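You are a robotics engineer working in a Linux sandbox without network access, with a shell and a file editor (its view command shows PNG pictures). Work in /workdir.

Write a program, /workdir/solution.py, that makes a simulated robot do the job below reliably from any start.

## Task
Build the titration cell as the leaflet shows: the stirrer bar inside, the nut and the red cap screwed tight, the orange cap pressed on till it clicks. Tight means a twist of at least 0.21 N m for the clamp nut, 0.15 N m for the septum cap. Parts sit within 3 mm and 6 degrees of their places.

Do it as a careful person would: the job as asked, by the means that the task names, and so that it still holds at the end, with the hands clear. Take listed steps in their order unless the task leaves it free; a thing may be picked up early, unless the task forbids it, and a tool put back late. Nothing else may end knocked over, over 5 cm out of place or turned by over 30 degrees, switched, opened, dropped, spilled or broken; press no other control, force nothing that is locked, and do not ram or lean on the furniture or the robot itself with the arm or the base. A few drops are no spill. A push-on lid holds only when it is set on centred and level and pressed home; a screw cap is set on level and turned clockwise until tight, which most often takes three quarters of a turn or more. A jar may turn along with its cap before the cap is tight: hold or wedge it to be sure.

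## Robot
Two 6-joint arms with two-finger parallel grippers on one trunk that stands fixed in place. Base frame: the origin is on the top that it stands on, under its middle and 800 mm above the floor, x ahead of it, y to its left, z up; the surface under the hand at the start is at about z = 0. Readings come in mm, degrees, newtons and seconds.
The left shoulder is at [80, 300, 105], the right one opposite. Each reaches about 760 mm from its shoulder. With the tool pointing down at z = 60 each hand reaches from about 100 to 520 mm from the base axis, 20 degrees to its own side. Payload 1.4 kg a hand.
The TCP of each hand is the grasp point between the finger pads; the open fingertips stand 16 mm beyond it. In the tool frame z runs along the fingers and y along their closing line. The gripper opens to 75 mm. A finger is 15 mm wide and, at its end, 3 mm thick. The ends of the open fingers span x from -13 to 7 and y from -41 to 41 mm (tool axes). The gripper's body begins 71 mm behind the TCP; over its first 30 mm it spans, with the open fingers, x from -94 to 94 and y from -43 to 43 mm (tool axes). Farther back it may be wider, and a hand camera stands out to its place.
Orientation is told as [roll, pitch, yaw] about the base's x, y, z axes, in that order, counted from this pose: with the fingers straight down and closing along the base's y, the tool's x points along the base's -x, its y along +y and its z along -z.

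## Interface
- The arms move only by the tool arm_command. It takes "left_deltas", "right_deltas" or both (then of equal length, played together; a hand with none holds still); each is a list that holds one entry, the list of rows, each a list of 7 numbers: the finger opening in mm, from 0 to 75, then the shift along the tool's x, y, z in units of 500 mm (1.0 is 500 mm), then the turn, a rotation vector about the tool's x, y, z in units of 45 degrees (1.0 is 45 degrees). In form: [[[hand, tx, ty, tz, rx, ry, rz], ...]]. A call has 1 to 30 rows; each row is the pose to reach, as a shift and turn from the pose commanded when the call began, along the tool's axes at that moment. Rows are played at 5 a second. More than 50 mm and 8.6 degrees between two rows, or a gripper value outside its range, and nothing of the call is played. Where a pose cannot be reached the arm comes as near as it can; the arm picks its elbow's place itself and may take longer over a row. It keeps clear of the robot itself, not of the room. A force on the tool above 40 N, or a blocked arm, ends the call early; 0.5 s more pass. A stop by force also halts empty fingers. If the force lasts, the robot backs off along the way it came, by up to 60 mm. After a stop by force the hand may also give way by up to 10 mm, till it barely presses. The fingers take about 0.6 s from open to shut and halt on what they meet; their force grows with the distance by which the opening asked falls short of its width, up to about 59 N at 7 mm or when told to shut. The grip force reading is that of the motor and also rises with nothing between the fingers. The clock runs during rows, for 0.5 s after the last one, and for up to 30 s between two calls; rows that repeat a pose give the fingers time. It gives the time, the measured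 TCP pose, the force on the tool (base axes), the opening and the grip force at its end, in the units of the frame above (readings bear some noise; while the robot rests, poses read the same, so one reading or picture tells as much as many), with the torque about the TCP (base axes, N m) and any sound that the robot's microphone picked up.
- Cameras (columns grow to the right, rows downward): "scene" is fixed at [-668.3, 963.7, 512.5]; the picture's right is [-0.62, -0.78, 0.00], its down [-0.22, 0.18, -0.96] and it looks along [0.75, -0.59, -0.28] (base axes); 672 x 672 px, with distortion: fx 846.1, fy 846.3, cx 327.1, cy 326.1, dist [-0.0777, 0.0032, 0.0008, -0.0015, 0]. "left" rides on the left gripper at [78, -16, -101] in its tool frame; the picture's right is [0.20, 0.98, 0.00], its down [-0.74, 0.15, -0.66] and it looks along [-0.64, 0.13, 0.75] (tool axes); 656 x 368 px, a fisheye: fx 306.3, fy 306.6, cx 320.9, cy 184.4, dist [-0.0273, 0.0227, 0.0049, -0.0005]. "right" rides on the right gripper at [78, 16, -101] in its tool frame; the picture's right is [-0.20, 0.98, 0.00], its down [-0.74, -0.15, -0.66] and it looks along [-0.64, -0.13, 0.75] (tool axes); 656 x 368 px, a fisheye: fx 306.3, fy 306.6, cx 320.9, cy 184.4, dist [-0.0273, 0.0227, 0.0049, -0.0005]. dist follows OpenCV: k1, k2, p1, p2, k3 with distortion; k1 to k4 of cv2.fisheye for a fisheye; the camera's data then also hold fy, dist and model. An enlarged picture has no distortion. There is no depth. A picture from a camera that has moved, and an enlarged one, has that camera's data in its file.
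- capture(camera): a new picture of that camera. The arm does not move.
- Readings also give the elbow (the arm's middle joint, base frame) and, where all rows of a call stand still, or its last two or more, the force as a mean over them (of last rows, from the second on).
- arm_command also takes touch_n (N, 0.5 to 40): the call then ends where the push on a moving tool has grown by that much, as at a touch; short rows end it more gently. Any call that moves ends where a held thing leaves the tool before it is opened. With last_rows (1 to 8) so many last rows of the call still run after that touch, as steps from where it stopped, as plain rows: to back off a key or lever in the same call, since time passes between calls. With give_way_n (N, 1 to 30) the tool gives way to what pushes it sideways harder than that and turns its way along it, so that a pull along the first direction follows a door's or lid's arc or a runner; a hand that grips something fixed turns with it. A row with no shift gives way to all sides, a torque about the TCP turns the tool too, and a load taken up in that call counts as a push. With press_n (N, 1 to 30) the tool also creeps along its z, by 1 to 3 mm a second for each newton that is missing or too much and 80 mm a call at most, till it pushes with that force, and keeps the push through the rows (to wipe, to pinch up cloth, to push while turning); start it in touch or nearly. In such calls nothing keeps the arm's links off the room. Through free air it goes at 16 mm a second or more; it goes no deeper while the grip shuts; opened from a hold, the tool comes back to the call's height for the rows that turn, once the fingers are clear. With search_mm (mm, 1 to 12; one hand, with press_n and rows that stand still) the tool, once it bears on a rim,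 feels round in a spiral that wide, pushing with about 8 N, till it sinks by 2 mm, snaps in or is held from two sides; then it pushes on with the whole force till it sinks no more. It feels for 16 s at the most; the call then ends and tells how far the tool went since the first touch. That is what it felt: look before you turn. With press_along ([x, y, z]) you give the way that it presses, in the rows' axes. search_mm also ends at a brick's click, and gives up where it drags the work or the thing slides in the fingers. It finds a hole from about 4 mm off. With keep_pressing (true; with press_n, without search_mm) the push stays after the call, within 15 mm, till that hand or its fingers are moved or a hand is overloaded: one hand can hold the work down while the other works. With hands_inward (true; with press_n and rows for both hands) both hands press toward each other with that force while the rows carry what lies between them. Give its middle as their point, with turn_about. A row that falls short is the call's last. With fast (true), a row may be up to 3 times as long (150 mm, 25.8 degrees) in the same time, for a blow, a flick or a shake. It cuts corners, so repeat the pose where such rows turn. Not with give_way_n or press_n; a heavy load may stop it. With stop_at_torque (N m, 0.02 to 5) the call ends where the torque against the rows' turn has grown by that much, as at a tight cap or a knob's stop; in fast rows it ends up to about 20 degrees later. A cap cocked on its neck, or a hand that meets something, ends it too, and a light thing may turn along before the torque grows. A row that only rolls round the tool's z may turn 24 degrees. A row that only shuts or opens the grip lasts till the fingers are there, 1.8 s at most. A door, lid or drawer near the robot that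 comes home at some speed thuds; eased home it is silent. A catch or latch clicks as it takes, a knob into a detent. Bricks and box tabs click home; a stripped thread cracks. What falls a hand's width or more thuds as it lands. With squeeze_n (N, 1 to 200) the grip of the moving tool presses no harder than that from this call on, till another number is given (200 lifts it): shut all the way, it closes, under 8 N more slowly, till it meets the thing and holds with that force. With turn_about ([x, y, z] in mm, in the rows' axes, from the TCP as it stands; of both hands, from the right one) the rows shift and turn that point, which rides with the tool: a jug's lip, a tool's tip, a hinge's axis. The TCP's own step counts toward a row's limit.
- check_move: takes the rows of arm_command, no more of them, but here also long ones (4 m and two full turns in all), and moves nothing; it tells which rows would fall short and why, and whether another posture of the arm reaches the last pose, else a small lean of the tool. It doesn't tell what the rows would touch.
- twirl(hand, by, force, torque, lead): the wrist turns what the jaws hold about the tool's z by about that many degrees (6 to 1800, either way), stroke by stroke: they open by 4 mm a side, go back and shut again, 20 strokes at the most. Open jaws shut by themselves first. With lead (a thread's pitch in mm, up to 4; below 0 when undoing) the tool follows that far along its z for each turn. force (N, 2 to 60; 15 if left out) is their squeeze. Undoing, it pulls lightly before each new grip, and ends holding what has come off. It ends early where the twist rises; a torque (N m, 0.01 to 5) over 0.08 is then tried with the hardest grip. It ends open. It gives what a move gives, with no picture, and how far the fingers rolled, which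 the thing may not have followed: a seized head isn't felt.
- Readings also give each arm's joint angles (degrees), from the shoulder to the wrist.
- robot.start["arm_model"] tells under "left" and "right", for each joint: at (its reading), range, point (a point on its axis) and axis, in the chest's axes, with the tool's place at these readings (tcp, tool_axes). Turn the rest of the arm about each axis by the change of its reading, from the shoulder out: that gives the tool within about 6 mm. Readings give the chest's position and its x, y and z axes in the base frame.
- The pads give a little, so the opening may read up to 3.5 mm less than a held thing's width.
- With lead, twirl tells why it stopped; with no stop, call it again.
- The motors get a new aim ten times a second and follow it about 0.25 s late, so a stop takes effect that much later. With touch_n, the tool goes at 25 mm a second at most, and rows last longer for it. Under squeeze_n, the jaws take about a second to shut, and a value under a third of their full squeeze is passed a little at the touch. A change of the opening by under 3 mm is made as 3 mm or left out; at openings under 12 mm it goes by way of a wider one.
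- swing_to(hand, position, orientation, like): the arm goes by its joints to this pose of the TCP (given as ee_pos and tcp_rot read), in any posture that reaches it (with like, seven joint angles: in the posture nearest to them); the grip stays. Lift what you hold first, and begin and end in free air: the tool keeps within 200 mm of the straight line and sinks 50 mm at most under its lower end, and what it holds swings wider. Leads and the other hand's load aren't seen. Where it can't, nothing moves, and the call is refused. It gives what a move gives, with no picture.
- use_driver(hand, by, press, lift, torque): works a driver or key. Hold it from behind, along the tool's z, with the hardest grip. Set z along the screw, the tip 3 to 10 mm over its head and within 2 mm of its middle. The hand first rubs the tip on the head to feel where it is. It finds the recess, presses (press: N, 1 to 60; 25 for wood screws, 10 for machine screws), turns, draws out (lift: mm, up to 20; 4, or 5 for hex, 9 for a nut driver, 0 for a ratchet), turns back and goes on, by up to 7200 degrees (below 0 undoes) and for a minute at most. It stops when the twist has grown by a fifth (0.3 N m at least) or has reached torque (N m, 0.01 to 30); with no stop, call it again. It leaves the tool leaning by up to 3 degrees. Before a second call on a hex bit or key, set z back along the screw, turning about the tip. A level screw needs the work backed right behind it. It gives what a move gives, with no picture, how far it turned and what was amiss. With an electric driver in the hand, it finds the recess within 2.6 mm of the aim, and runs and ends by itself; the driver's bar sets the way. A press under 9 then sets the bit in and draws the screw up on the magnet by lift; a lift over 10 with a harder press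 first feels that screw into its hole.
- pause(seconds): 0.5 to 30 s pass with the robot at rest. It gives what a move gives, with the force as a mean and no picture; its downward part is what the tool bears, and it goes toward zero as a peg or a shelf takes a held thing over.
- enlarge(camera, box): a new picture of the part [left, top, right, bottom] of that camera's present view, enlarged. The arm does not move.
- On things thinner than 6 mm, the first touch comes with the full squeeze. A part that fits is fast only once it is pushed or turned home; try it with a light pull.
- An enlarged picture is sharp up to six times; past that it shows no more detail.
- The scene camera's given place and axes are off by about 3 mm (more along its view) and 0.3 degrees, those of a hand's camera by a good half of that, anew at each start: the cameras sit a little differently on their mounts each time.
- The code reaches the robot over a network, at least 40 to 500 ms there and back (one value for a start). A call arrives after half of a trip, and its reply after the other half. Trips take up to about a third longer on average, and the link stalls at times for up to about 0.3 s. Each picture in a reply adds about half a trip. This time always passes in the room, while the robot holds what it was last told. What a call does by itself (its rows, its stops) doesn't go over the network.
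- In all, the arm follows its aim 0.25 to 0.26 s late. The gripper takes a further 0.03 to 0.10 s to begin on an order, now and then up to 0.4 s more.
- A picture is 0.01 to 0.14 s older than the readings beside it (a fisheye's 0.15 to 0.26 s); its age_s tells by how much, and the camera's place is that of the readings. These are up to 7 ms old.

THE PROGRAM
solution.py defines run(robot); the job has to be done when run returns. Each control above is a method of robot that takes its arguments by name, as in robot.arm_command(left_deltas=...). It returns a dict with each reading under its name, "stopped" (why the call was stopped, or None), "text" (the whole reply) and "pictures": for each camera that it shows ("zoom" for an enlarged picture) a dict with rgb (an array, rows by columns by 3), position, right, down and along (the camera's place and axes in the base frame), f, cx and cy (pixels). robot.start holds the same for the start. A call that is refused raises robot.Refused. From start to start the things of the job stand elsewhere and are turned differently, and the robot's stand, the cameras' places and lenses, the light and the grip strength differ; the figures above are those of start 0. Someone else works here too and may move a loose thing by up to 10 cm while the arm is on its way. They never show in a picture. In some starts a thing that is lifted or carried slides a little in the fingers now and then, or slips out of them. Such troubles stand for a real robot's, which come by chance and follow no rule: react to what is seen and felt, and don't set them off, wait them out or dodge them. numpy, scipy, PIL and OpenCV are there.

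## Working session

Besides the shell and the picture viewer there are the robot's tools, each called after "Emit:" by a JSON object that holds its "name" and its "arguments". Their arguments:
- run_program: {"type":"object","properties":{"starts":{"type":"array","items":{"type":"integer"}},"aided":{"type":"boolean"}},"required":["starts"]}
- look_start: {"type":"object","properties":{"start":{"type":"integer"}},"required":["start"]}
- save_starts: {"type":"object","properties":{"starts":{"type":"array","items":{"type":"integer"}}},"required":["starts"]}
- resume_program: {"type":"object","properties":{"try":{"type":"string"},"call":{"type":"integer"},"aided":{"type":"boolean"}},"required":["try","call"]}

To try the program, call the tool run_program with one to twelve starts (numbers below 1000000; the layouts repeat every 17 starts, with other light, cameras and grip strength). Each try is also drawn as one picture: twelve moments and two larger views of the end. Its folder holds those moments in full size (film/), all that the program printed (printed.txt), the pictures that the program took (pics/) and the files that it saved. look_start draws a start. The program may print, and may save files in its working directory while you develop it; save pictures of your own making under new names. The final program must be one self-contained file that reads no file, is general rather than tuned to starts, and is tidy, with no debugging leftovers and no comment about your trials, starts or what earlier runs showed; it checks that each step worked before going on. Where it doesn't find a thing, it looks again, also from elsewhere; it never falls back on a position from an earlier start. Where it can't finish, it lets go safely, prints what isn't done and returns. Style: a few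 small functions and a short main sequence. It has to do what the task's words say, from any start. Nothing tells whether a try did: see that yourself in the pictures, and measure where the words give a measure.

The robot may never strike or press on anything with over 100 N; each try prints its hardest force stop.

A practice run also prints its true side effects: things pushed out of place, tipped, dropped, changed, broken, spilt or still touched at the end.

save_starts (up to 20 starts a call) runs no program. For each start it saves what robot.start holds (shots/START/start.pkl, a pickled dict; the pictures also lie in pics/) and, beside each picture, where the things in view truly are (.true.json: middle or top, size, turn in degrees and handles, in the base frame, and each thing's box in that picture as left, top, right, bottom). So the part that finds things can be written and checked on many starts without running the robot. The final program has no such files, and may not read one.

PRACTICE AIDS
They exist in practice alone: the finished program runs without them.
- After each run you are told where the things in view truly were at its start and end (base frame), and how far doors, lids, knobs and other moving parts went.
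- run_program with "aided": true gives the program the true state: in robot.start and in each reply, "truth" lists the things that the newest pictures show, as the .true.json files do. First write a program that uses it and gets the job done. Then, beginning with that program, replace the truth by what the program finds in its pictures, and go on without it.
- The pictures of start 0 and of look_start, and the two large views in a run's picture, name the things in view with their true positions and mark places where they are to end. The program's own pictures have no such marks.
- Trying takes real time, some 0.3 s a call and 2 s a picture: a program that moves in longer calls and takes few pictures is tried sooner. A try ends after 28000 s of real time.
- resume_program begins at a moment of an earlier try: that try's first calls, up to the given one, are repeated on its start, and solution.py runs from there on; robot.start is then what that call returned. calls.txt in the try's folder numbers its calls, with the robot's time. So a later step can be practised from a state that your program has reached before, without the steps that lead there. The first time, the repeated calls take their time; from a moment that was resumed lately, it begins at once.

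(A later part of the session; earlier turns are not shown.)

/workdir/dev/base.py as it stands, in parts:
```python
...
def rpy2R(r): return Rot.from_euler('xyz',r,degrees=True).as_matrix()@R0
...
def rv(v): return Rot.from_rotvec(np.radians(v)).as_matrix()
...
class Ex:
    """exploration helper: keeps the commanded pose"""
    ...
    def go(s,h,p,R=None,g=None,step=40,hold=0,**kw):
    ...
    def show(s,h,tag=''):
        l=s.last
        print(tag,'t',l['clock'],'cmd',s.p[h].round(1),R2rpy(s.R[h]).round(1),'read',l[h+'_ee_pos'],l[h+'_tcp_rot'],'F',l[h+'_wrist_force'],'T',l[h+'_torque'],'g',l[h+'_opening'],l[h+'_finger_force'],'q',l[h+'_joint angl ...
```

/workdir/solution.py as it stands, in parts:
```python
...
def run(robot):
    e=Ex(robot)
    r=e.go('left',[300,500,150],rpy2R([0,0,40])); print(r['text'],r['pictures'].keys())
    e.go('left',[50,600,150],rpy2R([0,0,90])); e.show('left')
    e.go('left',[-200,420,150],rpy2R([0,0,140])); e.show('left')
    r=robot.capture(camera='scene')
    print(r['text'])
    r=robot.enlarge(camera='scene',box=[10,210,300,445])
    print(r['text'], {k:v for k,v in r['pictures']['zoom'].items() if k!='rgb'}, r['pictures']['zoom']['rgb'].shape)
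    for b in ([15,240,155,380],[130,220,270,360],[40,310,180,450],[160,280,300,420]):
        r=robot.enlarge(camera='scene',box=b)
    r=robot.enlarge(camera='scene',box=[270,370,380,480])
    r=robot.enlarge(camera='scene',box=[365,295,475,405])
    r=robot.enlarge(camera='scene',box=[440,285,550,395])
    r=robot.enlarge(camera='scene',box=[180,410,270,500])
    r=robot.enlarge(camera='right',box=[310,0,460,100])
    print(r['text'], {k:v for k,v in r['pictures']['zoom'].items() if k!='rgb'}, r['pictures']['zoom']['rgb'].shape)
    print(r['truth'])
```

Emit:
{"name": "run_program", "arguments": {"starts": [0], "aided": true}}

```text
start 0: the program ran to its end; ended at 8 s after 14 calls; force stops 0; side effects: none; picture: runs/003_start0/film.png
truly, at the start (base frame, mm): titration stand middle [320.0, 26.0, 67.0], turned 175.0 degrees; cell lid middle [239.0, 266.0, 24.0], turned 118.0 degrees; septum middle [388.0, -332.0, 8.0], turned -74.0 degrees; yellow stopper middle [517.0, -110.0, 16.0], turned -107.0 degrees; blue indicator electrode middle [352.0, -202.0, 65.0], turned -87.0 degrees; green generator electrode middle [468.0, 102.0, 49.0], turned -169.0 degrees; drying tube middle [355.0, -258.0, 69.0], turned -87.0 degrees; clamp nut middle [182.0, 448.0, 9.0], turned 175.0 degrees; septum cap middle [315.0, 411.0, 11.0], turned 129.0 degrees; drying tube cap middle [196.0, -39.0, 8.0], turned -54.0 degrees; electrode holder middle [352.0, -202.0, 25.0], turned -87.0 degrees; leaflet middle [565.0, 360.0, 133.0], turned -86.0 degrees; stopper holder middle [260.0, -190.0, 11.0], turned -90.0 degrees
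truly, at the end (base frame, mm): titration stand middle [320.0, 26.0, 67.0], turned 175.0 degrees; cell lid middle [239.0, 266.0, 24.0], turned 118.0 degrees; septum middle [388.0, -332.0, 8.0], turned -74.0 degrees; yellow stopper middle [517.0, -110.0, 16.0], turned -107.0 degrees; blue indicator electrode middle [352.0, -202.0, 65.0], turned -87.0 degrees; green generator electrode middle [468.0, 102.0, 49.0], turned -169.0 degrees; drying tube middle [355.0, -258.0, 69.0], turned -87.0 degrees; clamp nut middle [182.0, 448.0, 9.0], turned 175.0 degrees; septum cap middle [315.0, 411.0, 11.0], turned 129.0 degrees; electrode holder middle [352.0, -202.0, 25.0], turned -87.0 degrees; stopper holder middle [260.0, -190.0, 11.0], turned -90.0 degrees
d [48.6, 599.4, 149.8] [0.0, -0.4, 90.3] F [-0.1, -4.0, -2.1] T [0.08, 0.01, 0.03] g 75.1 0.0 q [-91.9, 15.8, 0.0, 80.9, 83.0, 90.0, -1.7] None
 t 6.1 cmd [-200.  420.  150.] [  0.   0. 140.] read [-173.6, 437.7, 149.4] [-0.1, -0.1, 135.6] F [2.9, -0.8, -1.5] T [0.02, -0.01, 0.03] g 75.1 0.1 q [-147.6, 9.3, 0.0, 89.0, 81.7, 89.9, -12.0] None
taken
2.29 times; it has an f, cx and cy of its own {'position': array([-668.3,  963.7,  512.5]), 'right': array([-0.6197, -0.7849,  0.    ]), 'down': array([-0.2234,  0.1764, -0.9586]), 'along': array([ 0.7524, -0.594 , -0.2846]), 'f': 1937.1, 'cx': 734.0, 'cy': 332.9, 'age_s': 0.102} (672, 672, 3)
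3.49 times; it has an f, cx and cy of its own {'position': array([ 323.9, -279.5,  223.3]), 'right': array([2.008e-01, 9.796e-01, 3.000e-04]), 'down': array([ 0.7577, -0.1555,  0.6338]), 'along': array([ 0.621 , -0.1271, -0.7735]), 'f': 1070.2, 'cx': 43.8, 'cy': 884.6, 'age_s': 0.199} (656, 656, 3)
[{'name': 'titration stand', 'centre': [320.0, 26.0, 67.0], 'size': [140.0, 156.0, 134.0], 'yaw': 175.0, 'tilt': 0, 'foot_top_z': [0.0, 134.0]}, {'name': 'cell lid', 'centre': [239.0, 266.0, 24.0], 'size': [98.0, 130.0, 47.0], 'yaw': 118.0, 'tilt': 0, 'foot_top_z': [0.0, 47.0]}, {'name': 'septum', 'centre': [388.0, -332.0, 8.0], 'size': [15.0, 15.0, 16.0], 'yaw': -74.0, 'tilt': 0, 'foot_top_z': [0.0, 16.0]}, {'name': 'yellow stopper', 'centre': [517.0, -110.0, 16.0], 'size': [18.0, 18.0, 32.0], 'yaw': -107.0, 'tilt': 0, 'foot_top_z': [0.0, 32.0]}, {'name': 'blue indicator electrode', 'centre': [352.0, -202.0, 65.0], 'size': [17.0, 17.0, 118.0], 'yaw': -87.0, 'tilt': 0, 'foot_top_z': [6.0, 124.0]}, {'name': 'green generator electrode', 'centre': [468.0, 102.0, 49.0], 'size': [26.0, 26.0, 98.0], 'yaw': -169.0, 'tilt': 0, 'foot_top_z': [0.0, 98.0]}, {'name': 'drying tube', 'centre': [355.0, -258.0, 69.0], 'size': [19.0, 19.0, 63.0], 'yaw': -87.0, 'tilt': 0, 'foot_top_z': [37.0, 100.0]}, {'name': 'clamp nut', 'centre': [182.0, 448.0, 9.0], 'size': [28.0, 28.0, 17.0], 'yaw': 175.0, 'tilt': 0, 'foot_top_z': [0.0, 17.0]}, {'name': 'septum cap', 'centre': [315.0, 411.0, 11.0], 'size': [25.0, 25.0, 21.0], 'yaw': 129.0, 'tilt': 0, 'foot_top_z': [0.0, 21.0]}, {'name': 'electrode holder', 'centre': [352.0, -202.0, 25.0], 'size': [157.0, 44.0, 50.0], 'yaw': -87.0, 'tilt': 0, 'foot_top_z': [0.0, 50.0]}, {'name': 'stopper holder', 'centre': [260.0, -190.0, 11.0], 'size': [137.0, 44.0, 21.0],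 'yaw': -90.0, 'tilt': 0, 'foot_top_z': [0.0, 21.0]}]
```

```bash
cd /workdir; ls runs/003_start0 runs/003_start0/pics; head -c 1500 runs/003_start0/printed.txt; cat runs/003_start0/calls.txt | cut -c1-200
```

```text
runs/003_start0:
calls.txt
film
film.png
pics
printed.txt
solution.py

runs/003_start0/pics:
000_left.json
000_left.png
000_right.json
000_right.png
000_scene.json
000_scene.png
005_scene.json
005_scene.png
006_zoom.json
006_zoom.png
007_zoom.json
007_zoom.png
008_zoom.json
008_zoom.png
009_zoom.json
009_zoom.png
010_zoom.json
010_zoom.png
011_zoom.json
011_zoom.png
012_zoom.json
012_zoom.png
013_zoom.json
013_zoom.png
014_zoom.json
014_zoom.png
015_zoom.json
015_zoom.png
clock: 1.8
left_ee_pos: [299.8, 499.5, 149.8]
left_tcp_rot: [0.3, -0.2, 40.1]
left_wrist_force: [-3.1, -1.9, -1.6]
left_torque: [0.01, -0.05, 0.05]
left_opening: 75.1
left_finger_force: 0.1
left_joint angles: [-39.6, 18.9, 0.0, 76.7, 84.2, 90.3, 0.5]
left_elbow: [140.9, 366.8, 355.1]
right_ee_pos: [397.1, -295.5, 120.4]
right_tcp_rot: [0.3, 1.6, 0.1]
right_wrist_force: [-0.6, -0.3, 0.0]
right_torque: [-0.02, 0.0, -0.01]
right_opening: 75.1
right_finger_force: 0.1
right_joint angles: [0.5, 26.2, 0.0, 73.6, 81.8, 89.6, 0.4]
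right_elbow: [196.0, -298.8, 342.0]
left joints allow a turn about the tool's z of: [120.0, -120.0]
chest position: [0.1, 0.1, 105.2]
chest axes: [[1.0, 0.0001, 0.0], [-0.0001, 1.0, 0.0], [0.0, 0.0, 1.0]] dict_keys([])
 t 3.9 cmd [ 50. 600. 150.] [ 0.  0. 90.] read [48.6, 599.4, 149.8] [0.0, -0.4, 90.3] F [-0.1, -4.0, -2.1] T [0.08, 0.01, 0.03] g 75.1 0.0 q [-91.9, 15.8, 0.0, 80.9, 83.0, 90.0, -1.7] None
 t 6.1 cmd [-200.  420.  150.] [  0.   0. 140.] read [-173.6, 437.7, 149.4] [-0.1, -0.1, 135.6] F [2.9, -0.8, -1.5] T [0.02, -0.01, 0.03] g 75.1 0.1 q [-147.6, 9.3, 0.0, 89.0, 81.7, 89.9, -12.0] None
taken
2.29 times; it has an f, cx and cy of its own {'position': array([-668.3,  963.7,  512.5]), 'right': array([-0.6197, -0.7849,  0.    ]), 'down': array([-0.2234,  0.1764, -0.9586]), 'along': array([ 0.7524, -0.594 , -0.2846]), 'f': 1937.1, 'cx': 734.0, 'cy': 332.9, 'age_s': 0.102} (672, 672, 3)
3.49 times; it has an f, cx and cy of its own {'position': arra1 1.8 s arm_command
2 3.9 s arm_command
3 6.1 s arm_command
4 6.2 s capture
5 6.3 s enlarge
6 6.5 s enlarge
7 6.7 s enlarge
8 6.8 s enlarge
9 7.0 s enlarge
10 7.2 s enlarge
11 7.3 s enlarge
12 7.5 s enlarge
13 7.6 s enlarge
14 7.8 s enlarge
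```

View /workdir/runs/003_start0/pics/006_zoom.png

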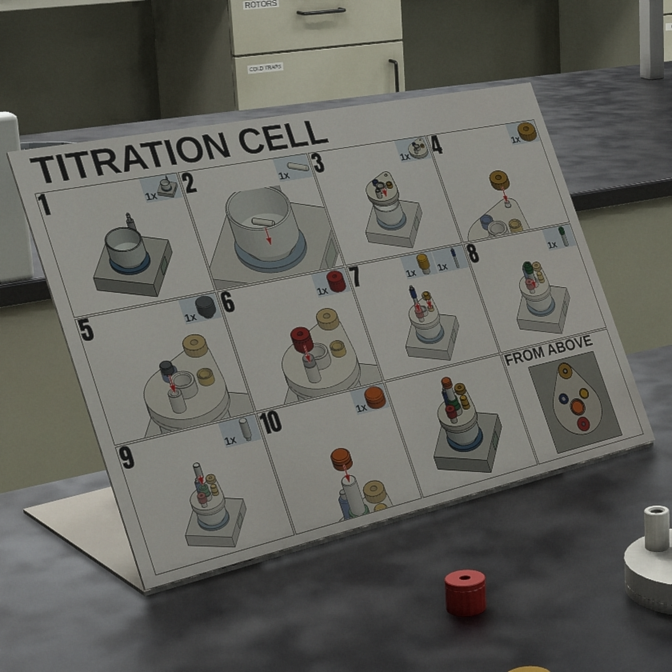

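```bash
cd /workdir; cat > dev/mont.py <<'EOF'
import sys, cv2, numpy as np
def mont(files,out,cols=2,scale=1.0,gamma=1.0):
    ims=[cv2.imread(f) if isinstance(f,str) else f for f in files]
    h=max(i.shape[0] for i in ims); w=max(i.shape[1] for i in ims)
    ims=[cv2.copyMakeBorder(i,0,h-i.shape[0],0,w-i.shape[1],cv2.BORDER_CONSTANT) for i in ims]
    while len(ims)%cols: ims.append(np.zeros_like(ims[0]))
    m=np.vstack([np.hstack(ims[i:i+cols]) for i in range(0,len(ims),cols)])
    if scale!=1: m=cv2.resize(m,None,fx=scale,fy=scale,interpolation=cv2.INTER_AREA if scale<1 else cv2.INTER_CUBIC)
    if gamma!=1: m=(255*(m/255.)**gamma).astype(np.uint8)
    cv2.imwrite(out,m)
if __name__=='__main__':
    mont(sys.argv[5:],sys.argv[1],int(sys.argv[2]),float(sys.argv[3]),float(sys.argv[4]))
EOF
P=runs/003_start0/pics; python3 dev/mont.py pics/a.png 2 1 0.75 $P/007_zoom.png $P/008_zoom.png $P/009_zoom.png $P/010_zoom.png;  python3 dev/mont.py pics/b.png 2 1 0.8 $P/011_zoom.png $P/012_zoom.png $P/013_zoom.png $P/014_zoom.png
```

```text
(no output)
```

View /workdir/pics/a.png

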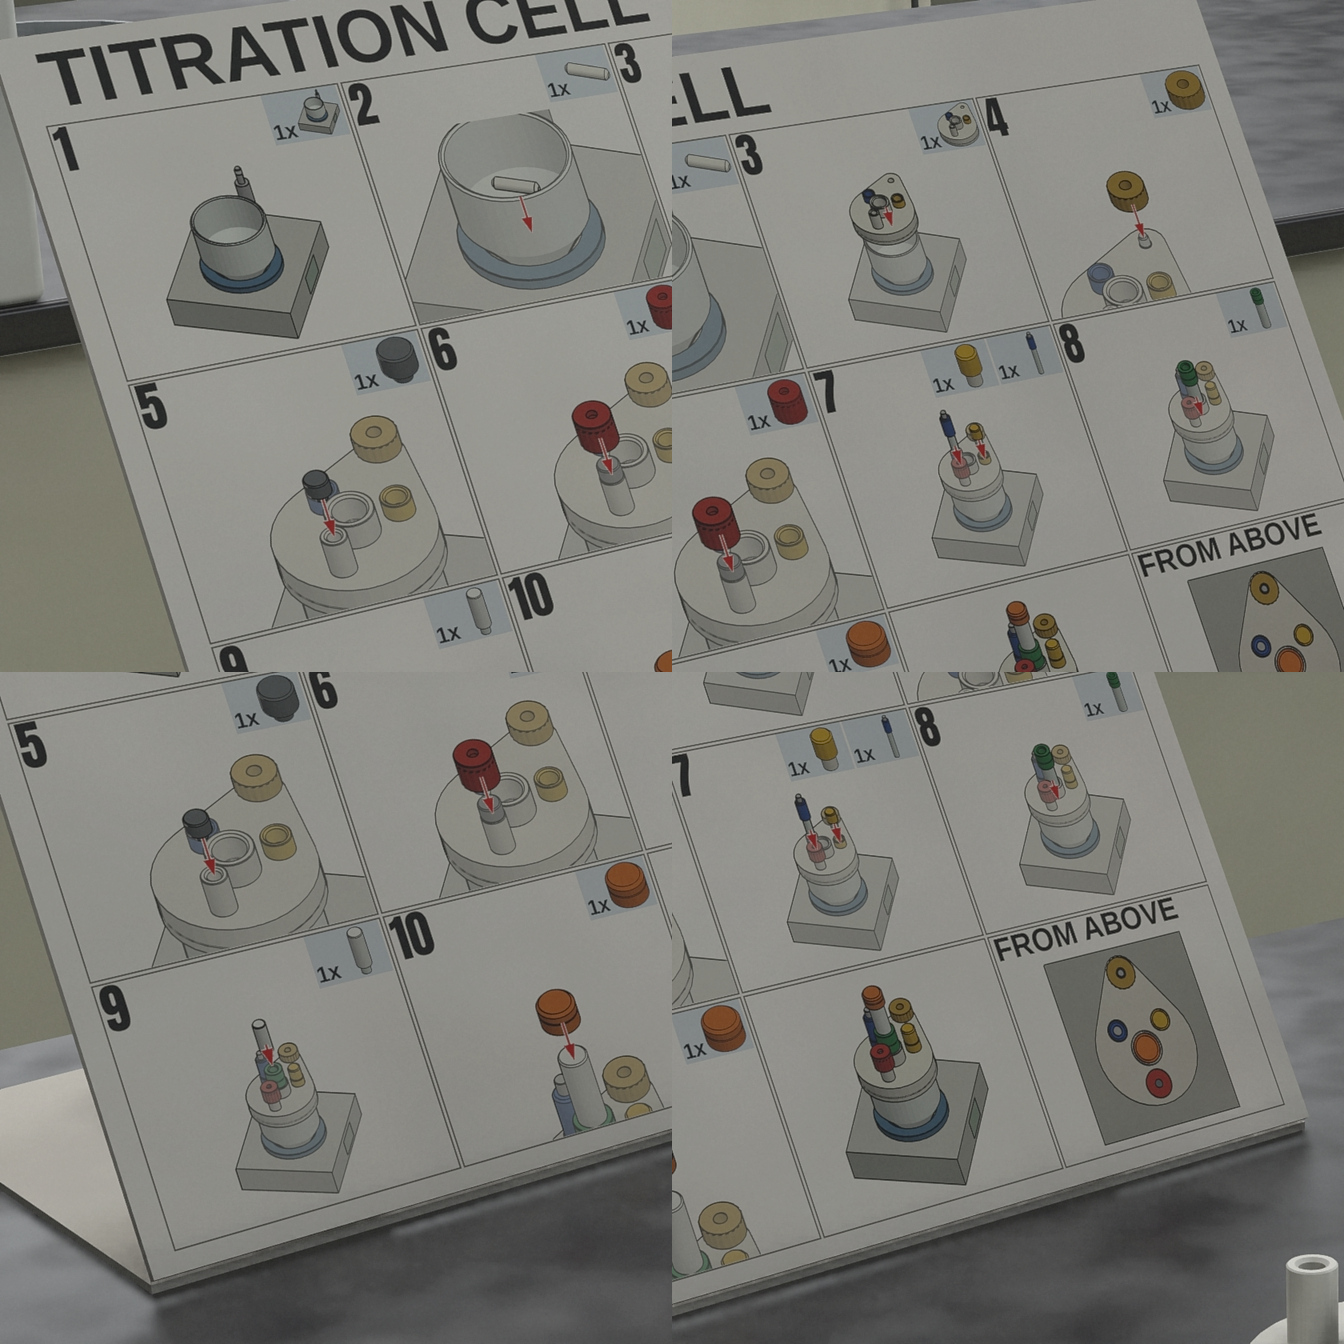

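View /workdir/pics/b.png

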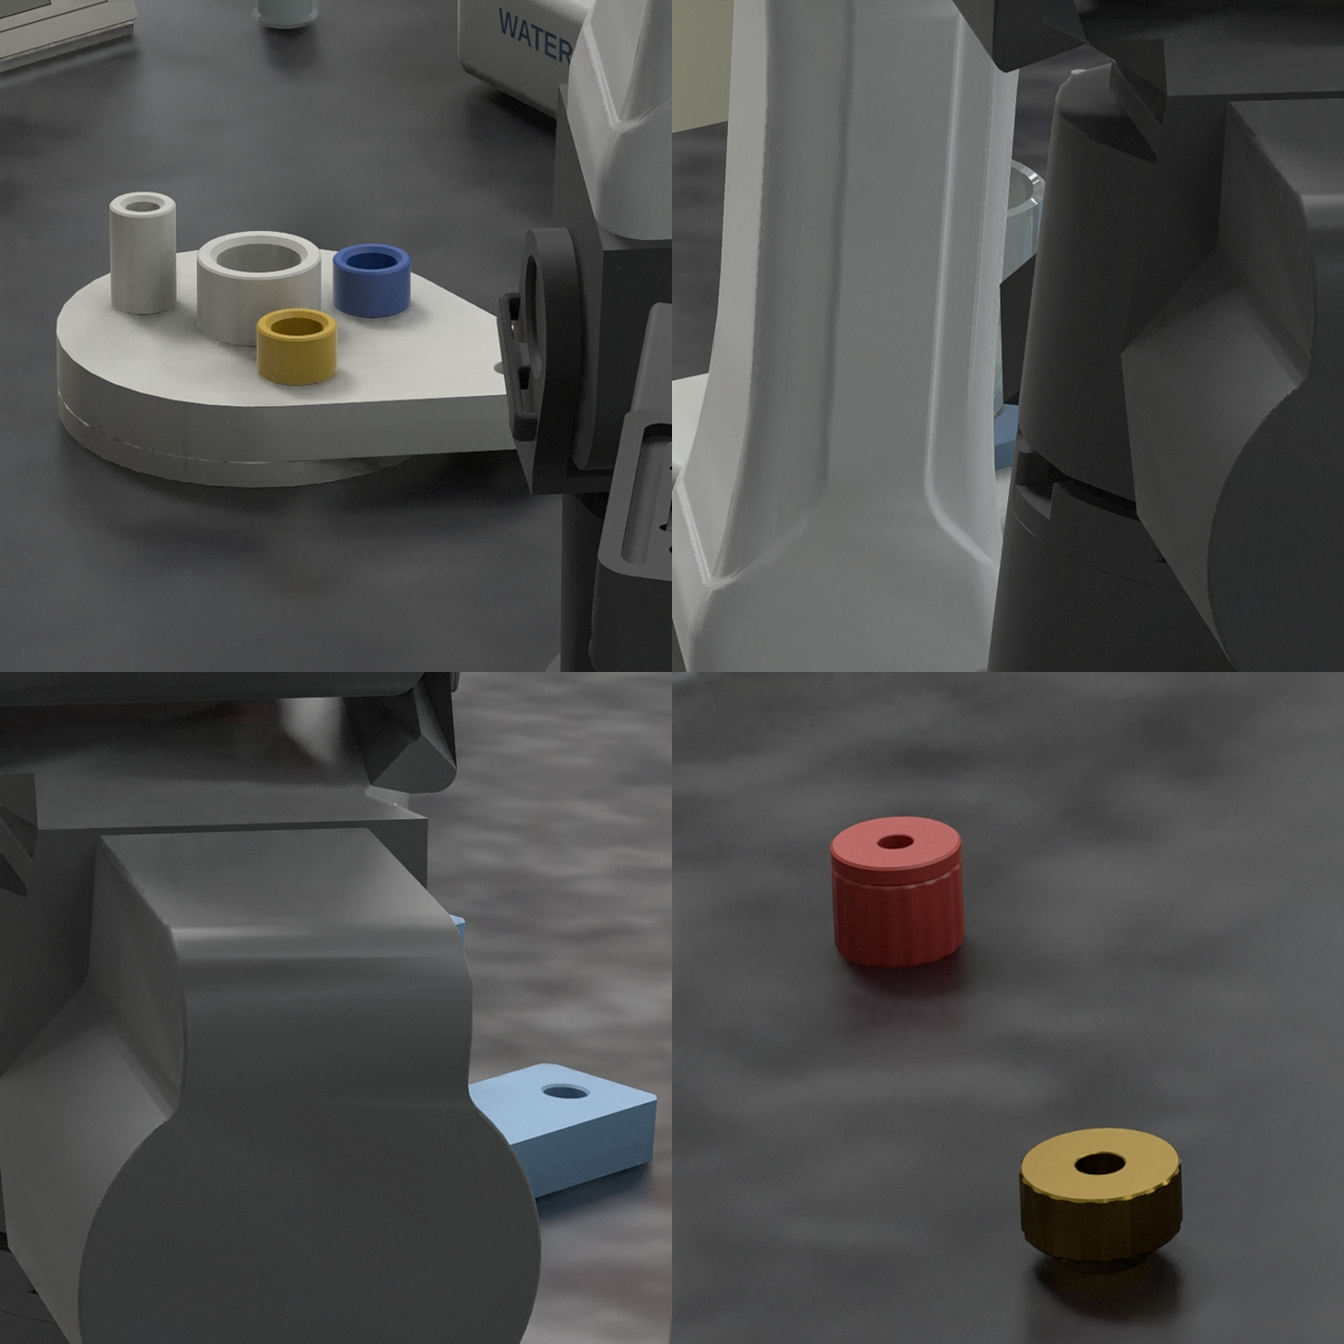

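```bash
cd /workdir; cat >> dev/base.py <<'EOF'
def project(cam,P):
    P=np.atleast_2d(np.asarray(P,float))-np.array(cam['position'])
    x,y,z=P@np.array(cam['right']),P@np.array(cam['down']),P@np.array(cam['along'])
    a,b=x/z,y/z; m=cam.get('model'); 
    if m=='fisheye':
        r=np.hypot(x,y)+1e-12; t=np.arctan2(r,z); k=cam['dist']
        td=t*(1+k[0]*t**2+k[1]*t**4+k[2]*t**6+k[3]*t**8); a,b=td*x/r,td*y/r
    elif m=='radial':
        k1,k2,p1,p2,k3=cam['dist']; r2=a*a+b*b; s=1+k1*r2+k2*r2**2+k3*r2**3
        a,b=a*s+2*p1*a*b+p2*(r2+2*a*a), b*s+p1*(r2+2*b*b)+2*p2*a*b
    return np.stack([cam['cx']+cam['f']*a,cam['cy']+cam.get('fy',cam['f'])*b],-1)
def corners(t,pad=0):
    s=np.array(t['size'])/2+pad; R=rv([0,0,t['yaw']])
    if t['tilt']>30: s[:]=s.max()
    return np.array([t['centre']+R@(s*[i,j,k]) for i in(-1,1) for j in(-1,1) for k in(-1,1)])
def zoombox(cam,P,minw=112):
    uv=project(cam,P); c=(uv.min(0)+uv.max(0))/2; w=max((uv.max(0)-uv.min(0)).max(),minw)/2
    H,W=cam['rgb'].shape[:2]
    return [int(max(0,c[0]-w)),int(max(0,c[1]-w)),int(min(W,c[0]+w)),int(min(H,c[1]+w))]
EOF
cat dev/base.py > solution.py; cat >> solution.py <<'EOF'
def run(robot):
    e=Ex(robot)
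    for h,s in(('left',1),('right',-1)):
        e.go(h,[400,300*s,300],rpy2R([0,-45,0])); e.show(h)
        e.go(h,[400,600*s,600],rpy2R([0,-90,40*s])); e.show(h)
    r=robot.capture(camera='scene'); cam=r['pictures']['scene']
    T=r['truth']; json.dump(T,open('truth.json','w'))
    for t in T:
        if t['name']=='leaflet': continue
        b=zoombox(cam,corners(t,3),60)
        try: z=robot.enlarge(camera='scene',box=b)['pictures']['zoom']
        except robot.Refused as x: print(x); continue
        n=t['name'].replace(' ','_'); print(n,b,z['f'])
        cv2.imwrite('z_'+n+'.png',z['rgb'][:,:,::-1]); json.dump({k:np.asarray(v).tolist() for k,v in z.items() if k!='rgb'},open('z_'+n+'.json','w'))
EOF
```

```text
(no output)
```

Emit:
{"name": "run_program", "arguments": {"starts": [6,12], "aided": true}}

```text
start 6: the program ran to its end; ended at 10 s after 16 calls; force stops 0; side effects: none; picture: runs/004_start6/film.png
truly, at the start (base frame, mm): titration stand middle [353.0, -87.0, 67.0], turned -166.0 degrees; cell lid middle [339.0, 112.0, 24.0], turned -162.0 degrees; stirrer bar middle [187.0, -424.0, 15.0], turned -121.0 degrees; septum middle [170.0, -372.0, 8.0], turned 27.0 degrees; yellow stopper middle [290.0, -260.0, 16.0], turned 104.0 degrees; blue indicator electrode middle [478.0, -353.0, 65.0], turned -96.0 degrees; green generator electrode middle [311.0, -493.0, 49.0], turned 23.0 degrees; drying tube middle [472.0, -409.0, 69.0], turned -96.0 degrees; clamp nut middle [192.0, -93.0, 9.0], turned -179.0 degrees; septum cap middle [437.0, 162.0, 11.0], turned -22.0 degrees; drying tube cap middle [195.0, 69.0, 8.0], turned -97.0 degrees; leaflet middle [581.0, 155.0, 133.0], turned -89.0 degrees; stopper holder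 middle [260.0, -390.0, 11.0], turned -90.0 degrees; electrode holder middle [478.0, -353.0, 25.0], turned -96.0 degrees
truly, at the end (base frame, mm): titration stand middle [353.0, -87.0, 67.0], turned -166.0 degrees; cell lid middle [339.0, 112.0, 24.0], turned -162.0 degrees; stirrer bar middle [187.0, -424.0, 15.0], turned -121.0 degrees; septum middle [170.0, -372.0, 8.0], turned 27.0 degrees; yellow stopper middle [290.0, -260.0, 16.0], turned 104.0 degrees; blue indicator electrode middle [478.0, -353.0, 65.0], turned -96.0 degrees; green generator electrode middle [311.0, -493.0, 49.0], turned 23.0 degrees; drying tube middle [472.0, -409.0, 69.0], turned -96.0 degrees; clamp nut middle [192.0, -93.0, 9.0], turned -179.0 degrees; septum cap middle [437.0, 162.0, 11.0], turned -22.0 degrees; drying tube cap middle [195.0, 69.0, 8.0], turned -97.0 degrees
 t 1.8 cmd [400. 300. 300.] [  0. -45.   0.] read [402.0, 297.9, 294.0] [-0.4, -43.9, 0.3] F [0.2, -0.2, 0.8] T [0.02, 0.03, -0.01] g 75.0 0.1 q [0.3, -6.3, 0.0, 79.0, 63.5, 89.9, 0.4] None
solution.py:51: UserWarning: Gimbal lock detected. Setting third angle to zero since it is not possible to uniquely determine all angles.
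  e.go(h,[400,600*s,600],rpy2R([0,-90,40*s])); e.show(h)
 t 3.7 cmd [400. 600. 600.] [ 40. -90.   0.] read [399.8, 483.8, 489.7] [14.1, -73.2, 11.5] F [-1.2, -0.8, -0.7] T [0.07, -0.06, -0.05] g 75.0 0.0 q [-29.0, 14.5, 0.0, 18.3, 73.6, 87.3, -5.0] None
 t 6.5 cmd [ 400. -300.  300.] [  0. -45.   0.] read [395.2, -299.4, 296.6] [0.2, -44.4, 0.0] F [-1.7, -0.7, -2.9] T [-0.02, -0.05, 0.01] g 75.0 0.0 q [0.0, -7.9, 0.0, 79.9, 63.6, 89.8, 0.0] None
 t 8.5 cmd [ 400. -600.  600.] [-40. -90.   0.] read [398.6, -484.1, 489.2] [-13.9, -73.0, -11.5] F [-0.2, 0.0, 0.4] T [-0.02, -0.03, 0.0] g 75.0 0.0 q [-29.4, 14.7, 0.0, 17.6, 74.1, 86.7, -5.2] None
titration_stand [238, 296, 353, 411] 3607.9
cell_lid [229, 383, 318, 472] 4633.2
stirrer_bar [380, 304, 440, 364] 6886.0
septum [388, 314, 448, 374] 6886.0
yellow_stopper [320, 323, 380, 383] 6916.1
blue_indicator_electrode [234, 281, 296, 343] 6691.7
green_generator_electrode [326, 279, 386, 339] 6916.1
drying_tube [245, 275, 305, 335] 6916.1
clamp_nut [367, 359, 427, 419] 6886.0
septum_cap [155, 414, 215, 474] 6797.2
drying_tube_cap [356, 400, 416, 460] 6856.1

start 12: the program ran to its end; ended at 11 s after 16 calls; force stops 0; side effects: none; picture: runs/004_start12/film.png
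truly, at the start (base frame, mm): titration stand middle [286.0, 29.0, 67.0], turned -44.0 degrees; cell lid middle [318.0, 304.0, 24.0], turned 124.0 degrees; stirrer bar middle [461.0, -25.0, 15.0], turned -77.0 degrees; septum middle [320.0, -211.0, 8.0], turned 17.0 degrees; yellow stopper middle [511.0, -164.0, 16.0], turned 140.0 degrees; blue indicator electrode middle [372.0, -182.0, 65.0], turned -87.0 degrees; green generator electrode middle [457.0, -276.0, 49.0], turned 105.0 degrees; drying tube middle [375.0, -238.0, 69.0], turned -87.0 degrees; clamp nut middle [435.0, 300.0, 9.0], turned 108.0 degrees; septum cap middle [131.0, 81.0, 11.0], turned 111.0 degrees; drying tube cap middle [448.0, -87.0, 8.0], turned 14.0 degrees; electrode holder middle [372.0, -182.0, 25.0], turned -87.0 degrees; leaflet middle [579.0, 350.0, 133.0], turned -90.0 degrees; stopper holder middle [260.0, -190.0, 11.0], turned -90.0 degrees
truly, at the end (base frame, mm): titration stand middle [286.0, 29.0, 67.0], turned -44.0 degrees; cell lid middle [318.0, 304.0, 24.0], turned 124.0 degrees; stirrer bar middle [461.0, -25.0, 15.0], turned -77.0 degrees; septum middle [320.0, -211.0, 8.0], turned 17.0 degrees; yellow stopper middle [511.0, -164.0, 16.0], turned 140.0 degrees; blue indicator electrode middle [372.0, -182.0, 65.0], turned -87.0 degrees; green generator electrode middle [457.0, -276.0, 49.0], turned 105.0 degrees; drying tube middle [375.0, -238.0, 69.0], turned -87.0 degrees; clamp nut middle [435.0, 300.0, 9.0], turned 108.0 degrees; septum cap middle [131.0, 81.0, 11.0], turned 111.0 degrees; drying tube cap middle [448.0, -87.0, 8.0], turned 14.0 degrees
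 t 1.8 cmd [400. 300. 300.] [  0. -45.   0.] read [398.9, 300.0, 294.0] [-0.2, -43.8, 0.0] F [-0.3, -1.1, -2.2] T [0.02, -0.03, 0.0] g 74.9 0.1 q [-0.2, -6.9, 0.0, 79.4, 63.6, 89.7, -0.1] None
solution.py:51: UserWarning: Gimbal lock detected. Setting third angle to zero since it is not possible to uniquely determine all angles.
  e.go(h,[400,600*s,600],rpy2R([0,-90,40*s])); e.show(h)
 t 4.1 cmd [400. 600. 600.] [ 40. -90.   0.] read [399.3, 498.6, 495.2] [15.4, -74.8, 11.7] F [0.3, -0.2, 0.5] T [-0.04, -0.04, -0.01] g 74.9 0.1 q [-31.3, 15.7, 0.0, 16.7, 72.3, 86.4, -5.1] None
 t 6.0 cmd [ 400. -300.  300.] [  0. -45.   0.] read [399.1, -298.3, 300.4] [0.5, -44.7, -0.2] F [1.5, 0.6, 1.7] T [0.06, 0.01, -0.01] g 74.9 0.1 q [0.1, -6.9, 0.0, 78.3, 63.9, 89.8, 0.3] None
 t 8.0 cmd [ 400. -600.  600.] [-40. -90.   0.] read [399.9, -485.7, 489.0] [-13.5, -73.2, -12.0] F [-1.3, 0.7, -2.0] T [-0.04, -0.04, -0.03] g 74.9 0.0 q [-29.5, 13.7, 0.0, 20.1, 72.5, 86.8, -5.0] None
titration_stand [319, 266, 460, 407] 2839.0
cell_lid [183, 275, 281, 373] 4083.1
stirrer_bar [381, 227, 441, 287] 6638.0
septum [481, 302, 541, 362] 6534.1
yellow_stopper [453, 204, 513, 264] 6524.8
blue_indicator_electrode [474, 265, 534, 325] 6524.8
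green_generator_electrode [519, 226, 579, 286] 6406.6
drying_tube [505, 264, 565, 324] 6460.6
clamp_nut [210, 237, 270, 297] 6657.2
septum_cap [323, 401, 383, 461] 6647.6
drying_tube_cap [413, 236, 473, 296] 6609.4
```

```bash
cd /workdir; P=runs/004_start6; Q=runs/004_start12; ls $P; python3 dev/mont.py pics/a.png 2 1 0.9 $P/z_titration_stand.png $P/z_cell_lid.png $Q/z_titration_stand.png $Q/z_cell_lid.png; python3 dev/mont.py pics/b.png 3 0.7 0.9 $P/z_stirrer_bar.png $P/z_yellow_stopper.png $P/z_blue_indicator_electrode.png $P/z_green_generator_electrode.png $P/z_clamp_nut.png $P/z_drying_tube_cap.png
```

```text
calls.txt
film
film.png
pics
printed.txt
solution.py
truth.json
z_blue_indicator_electrode.json
z_blue_indicator_electrode.png
z_cell_lid.json
z_cell_lid.png
z_clamp_nut.json
z_clamp_nut.png
z_drying_tube.json
z_drying_tube.png
z_drying_tube_cap.json
z_drying_tube_cap.png
z_green_generator_electrode.json
z_green_generator_electrode.png
z_septum.json
z_septum.png
z_septum_cap.json
z_septum_cap.png
z_stirrer_bar.json
z_stirrer_bar.png
z_titration_stand.json
z_titration_stand.png
z_yellow_stopper.json
z_yellow_stopper.png
```

View /workdir/pics/a.png

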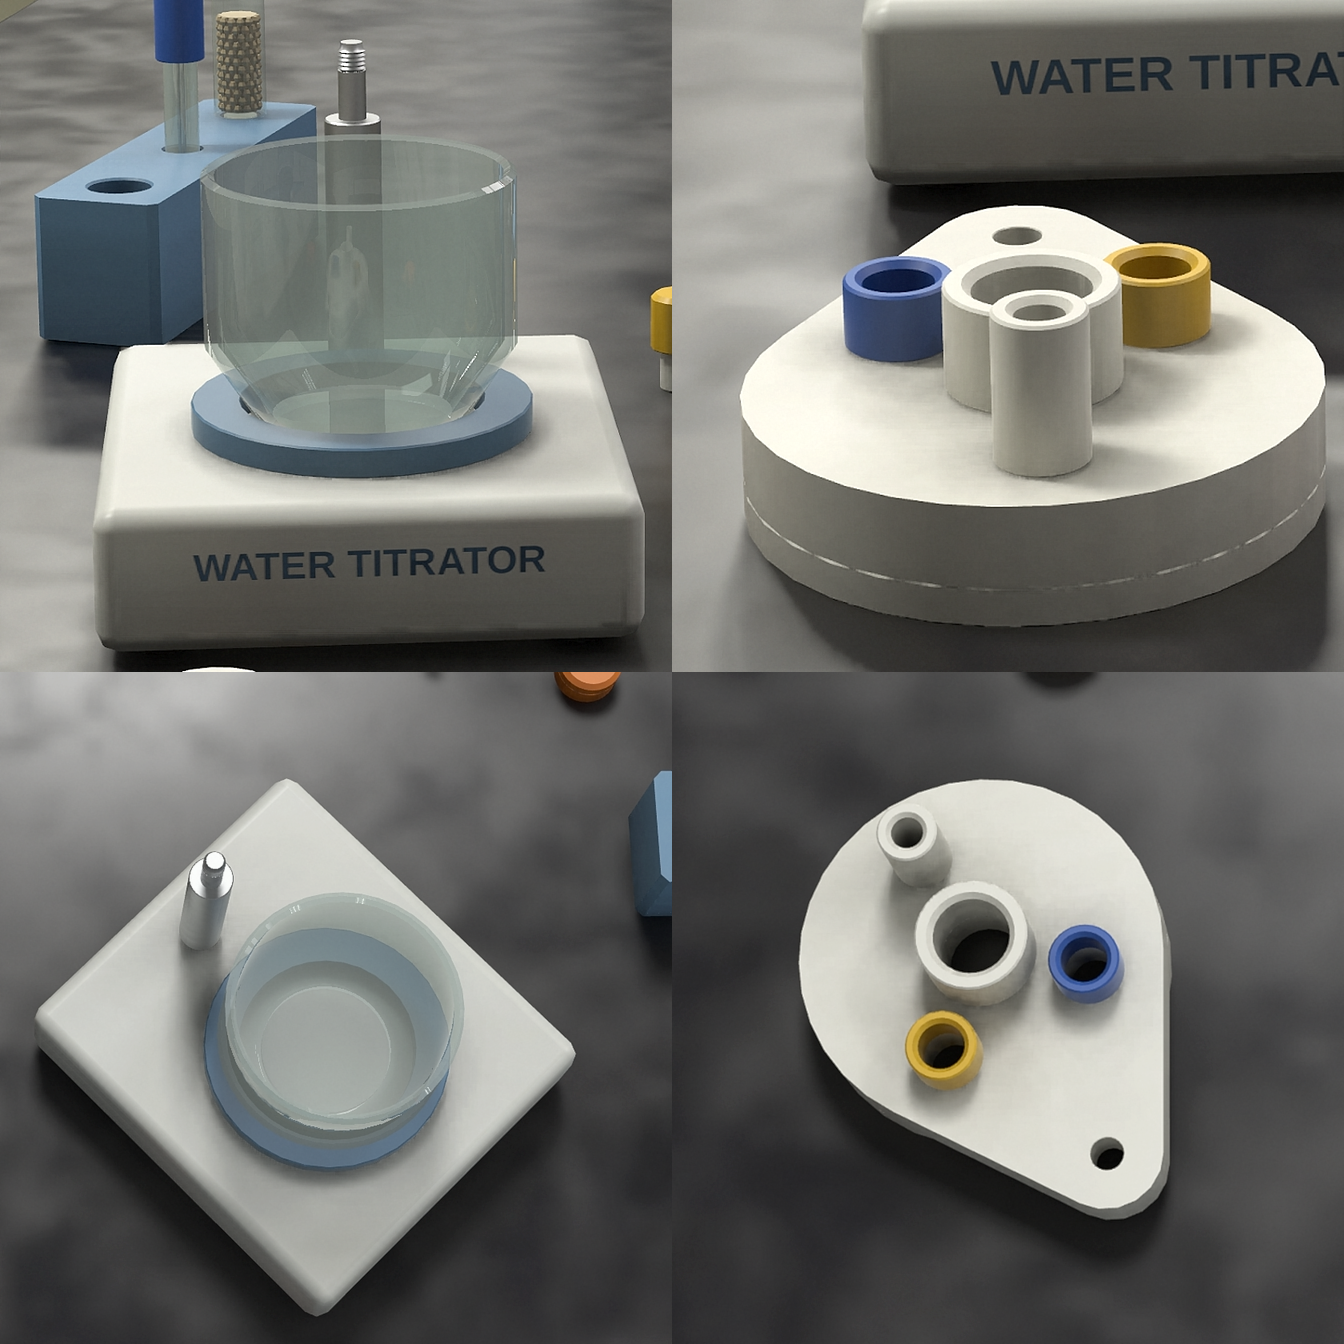

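View /workdir/pics/b.png

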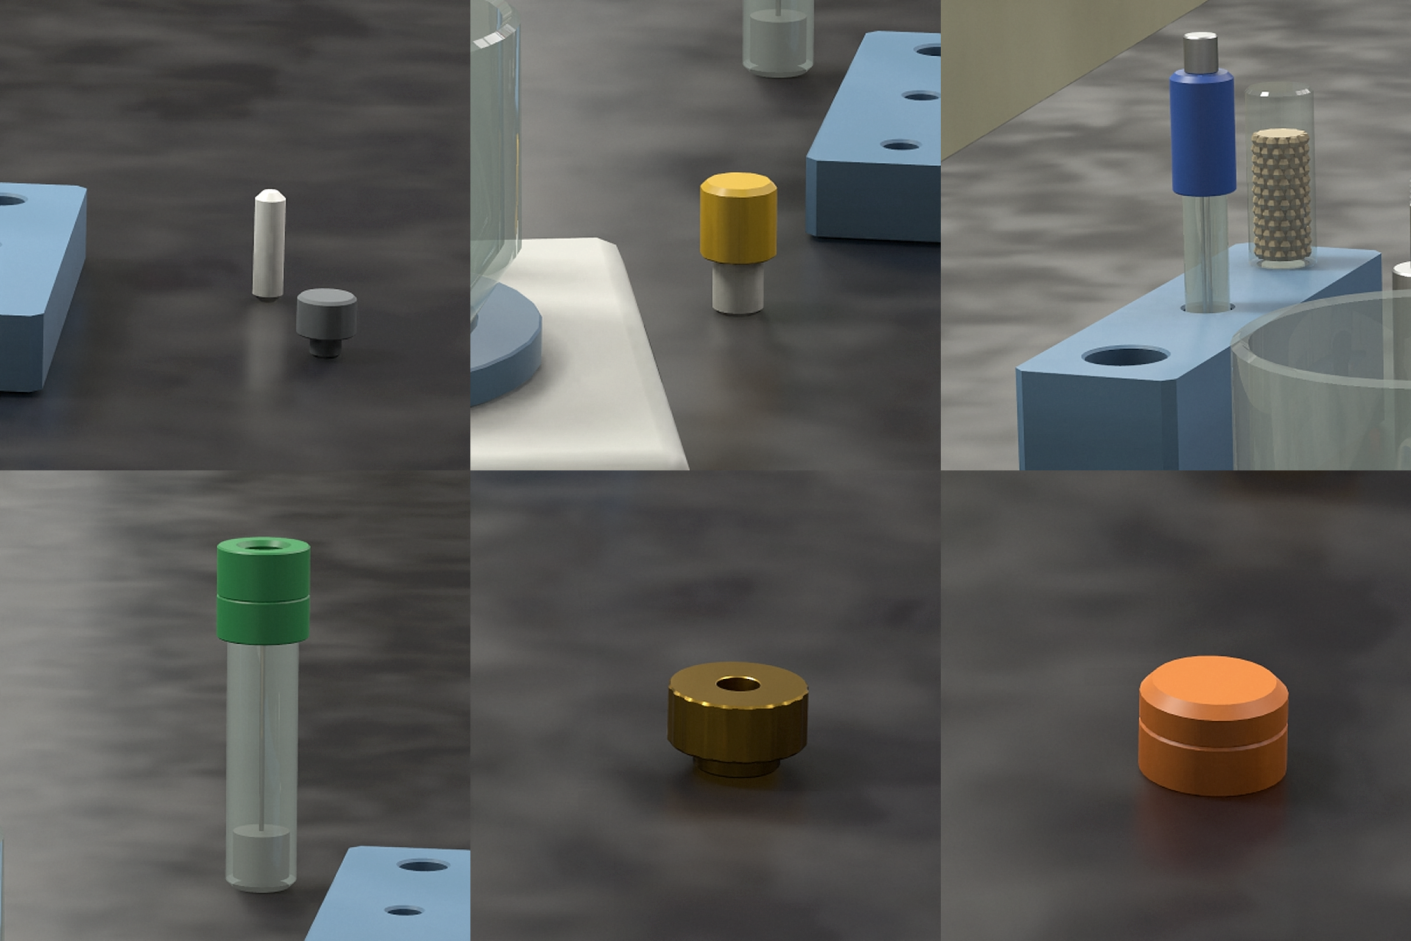

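```bash
cd /workdir
cat > dev/meas.py <<'EOF'
import sys; sys.path.insert(0,'dev')
from base import *
def load(run,n):
    c=json.load(open(f'runs/{run}/z_{n}.json')); T={t['name'].replace(' ','_'):t for t in json.load(open(f'runs/{run}/truth.json'))}
    return c,T[n]
def ray(c,u,v): return np.array(c['along'])+np.array(c['right'])*(u-c['cx'])/c['f']+np.array(c['down'])*(v-c['cy'])/c['f']
def onz(c,u,v,z):
    d=ray(c,u,v); p=np.array(c['position']); return p+d*(z-p[2])/d[2]
def axis(c,u,v,xy):
    "height and lateral offset of a pixel in the vertical plane through xy facing the camera"
    d=ray(c,u,v); p=np.array(c['position']); n=np.r_[np.array(xy)-p[:2],0]; n/=np.linalg.norm(n)
    q=p+d*((np.r_[xy,0]-p)@n)/(d@n); return round(q[2],1), round((q-np.r_[xy,0])@np.cross(n,[0,0,1]),1)
if __name__=='__main__':
    np.set_printoptions(precision=1,suppress=True)
    c,t=load('004_start12','cell_lid'); L=lambda u,v,z:(rv([0,0,-t['yaw']])@(onz(c,u-672,v-672,z)-t['centre']))[:2]
    print('lid white',L(907,831,47),'big',L(971,937,36),'blue',L(1085,960,33),'yellow',L(941,1045,33),'hole',L(1107,1154,20),'edge',L(799,965,20),L(1165,1050,20),L(1135,1214,20),L(990,779,20))
    c,t=load('004_start12','titration_stand'); L=lambda u,v,z:(rv([0,0,-t['yaw']])@(onz(c,u,v-672,z)-t['centre']))[:2]
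    print('stand stud',L(214,861,134),'rim',L(345,1008,106),L(226,1008,106),'ring',L(328,1047,48),L(205,1047,48),'corners',L(287,780,38),L(36,1020,38),L(575,1052,38),L(318,1313,38))
    c,t=load('004_start6','titration_stand'); W=lambda x,y:(rv([0,0,t['yaw']])@[x,y,0]+t['centre'])[:2]
    for n,u,v in(('studtop',351,43),('studtopL',340,43),('thread end',339,70),('shoulderL',325,120),('shoulderR',381,120)): print(n,axis(c,u,v,W(0,58)))
    for n,u,v in(('rimL',201,173),('rimR',516,173),('ringL',192,400),('ringR',532,397),('ringLb',192,425),('waistL',204,345)): print(n,axis(c,u,v,W(0,-8)))
    c,t=load('004_start6','cell_lid'); W=lambda x,y:(rv([0,0,t['yaw']])@[x,y,0]+t['centre'])[:2]
    for n,u,v,xy in(('plateL',741,392,(0,-16)),('plateR',1326,385,(0,-16)),('botL',744,505,(0,-16)),('bigL',942,283,(0,-16)),('bigR',1122,281,(0,-16)),('bigLb',945,378,(0,-16)),('whL',990,310,(0,-48)),('whR',1089,309,(0,-48)),('whLb',993,457,(0,-48)),('blL',842,277,(-23,3)),('blLb',845,342,(-23,3)),('yeR',1210,264,(23,3))): print(n,axis(c,u-672,v,W(*xy)))
EOF
python3 dev/meas.py
```

```text
lid white [  0.2 -51.3] big [  0.4 -20.6] blue [-22.    0.2] yellow [22.  -0.1] hole [-0.1 45.6] edge [ 43.4 -44.1] [-27.7  29.3] [ 1.9 63.6] [-26.5 -62. ]
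stand stud [-0.1 59.1] rim [ 1.5 -6.7] [-28.5  22.8] ring [ 0.7 -7. ] [-32.   25.1] corners [67.9 78.5] [-68.   78.4] [ 68.  -72.6] [-71.7 -73.3]
studtop (np.float64(130.2), np.float64(5.0))
studtopL (np.float64(130.2), np.float64(1.9))
thread end (np.float64(122.5), np.float64(1.5))
shoulderL (np.float64(108.0), np.float64(-2.6))
shoulderR (np.float64(107.8), np.float64(13.2))
rimL (np.float64(109.0), np.float64(-36.3))
rimR (np.float64(107.9), np.float64(47.4))
ringL (np.float64(46.1), np.float64(-40.1))
ringR (np.float64(45.4), np.float64(51.7))
ringLb (np.float64(39.0), np.float64(-40.2))
waistL (np.float64(61.4), np.float64(-36.5))
plateL (np.float64(17.9), np.float64(-44.0))
plateR (np.float64(15.1), np.float64(54.3))
botL (np.float64(-2.6), np.float64(-44.2))
bigL (np.float64(36.1), np.float64(-10.0))
bigR (np.float64(35.3), np.float64(20.1))
bigLb (np.float64(19.0), np.float64(-9.9))
whL (np.float64(44.3), np.float64(-3.3))
whR (np.float64(43.8), np.float64(12.5))
whLb (np.float64(18.8), np.float64(-3.4))
blL (np.float64(30.5), np.float64(-3.5))
blLb (np.float64(18.6), np.float64(-3.3))
yeR (np.float64(29.8), np.float64(13.6))
```

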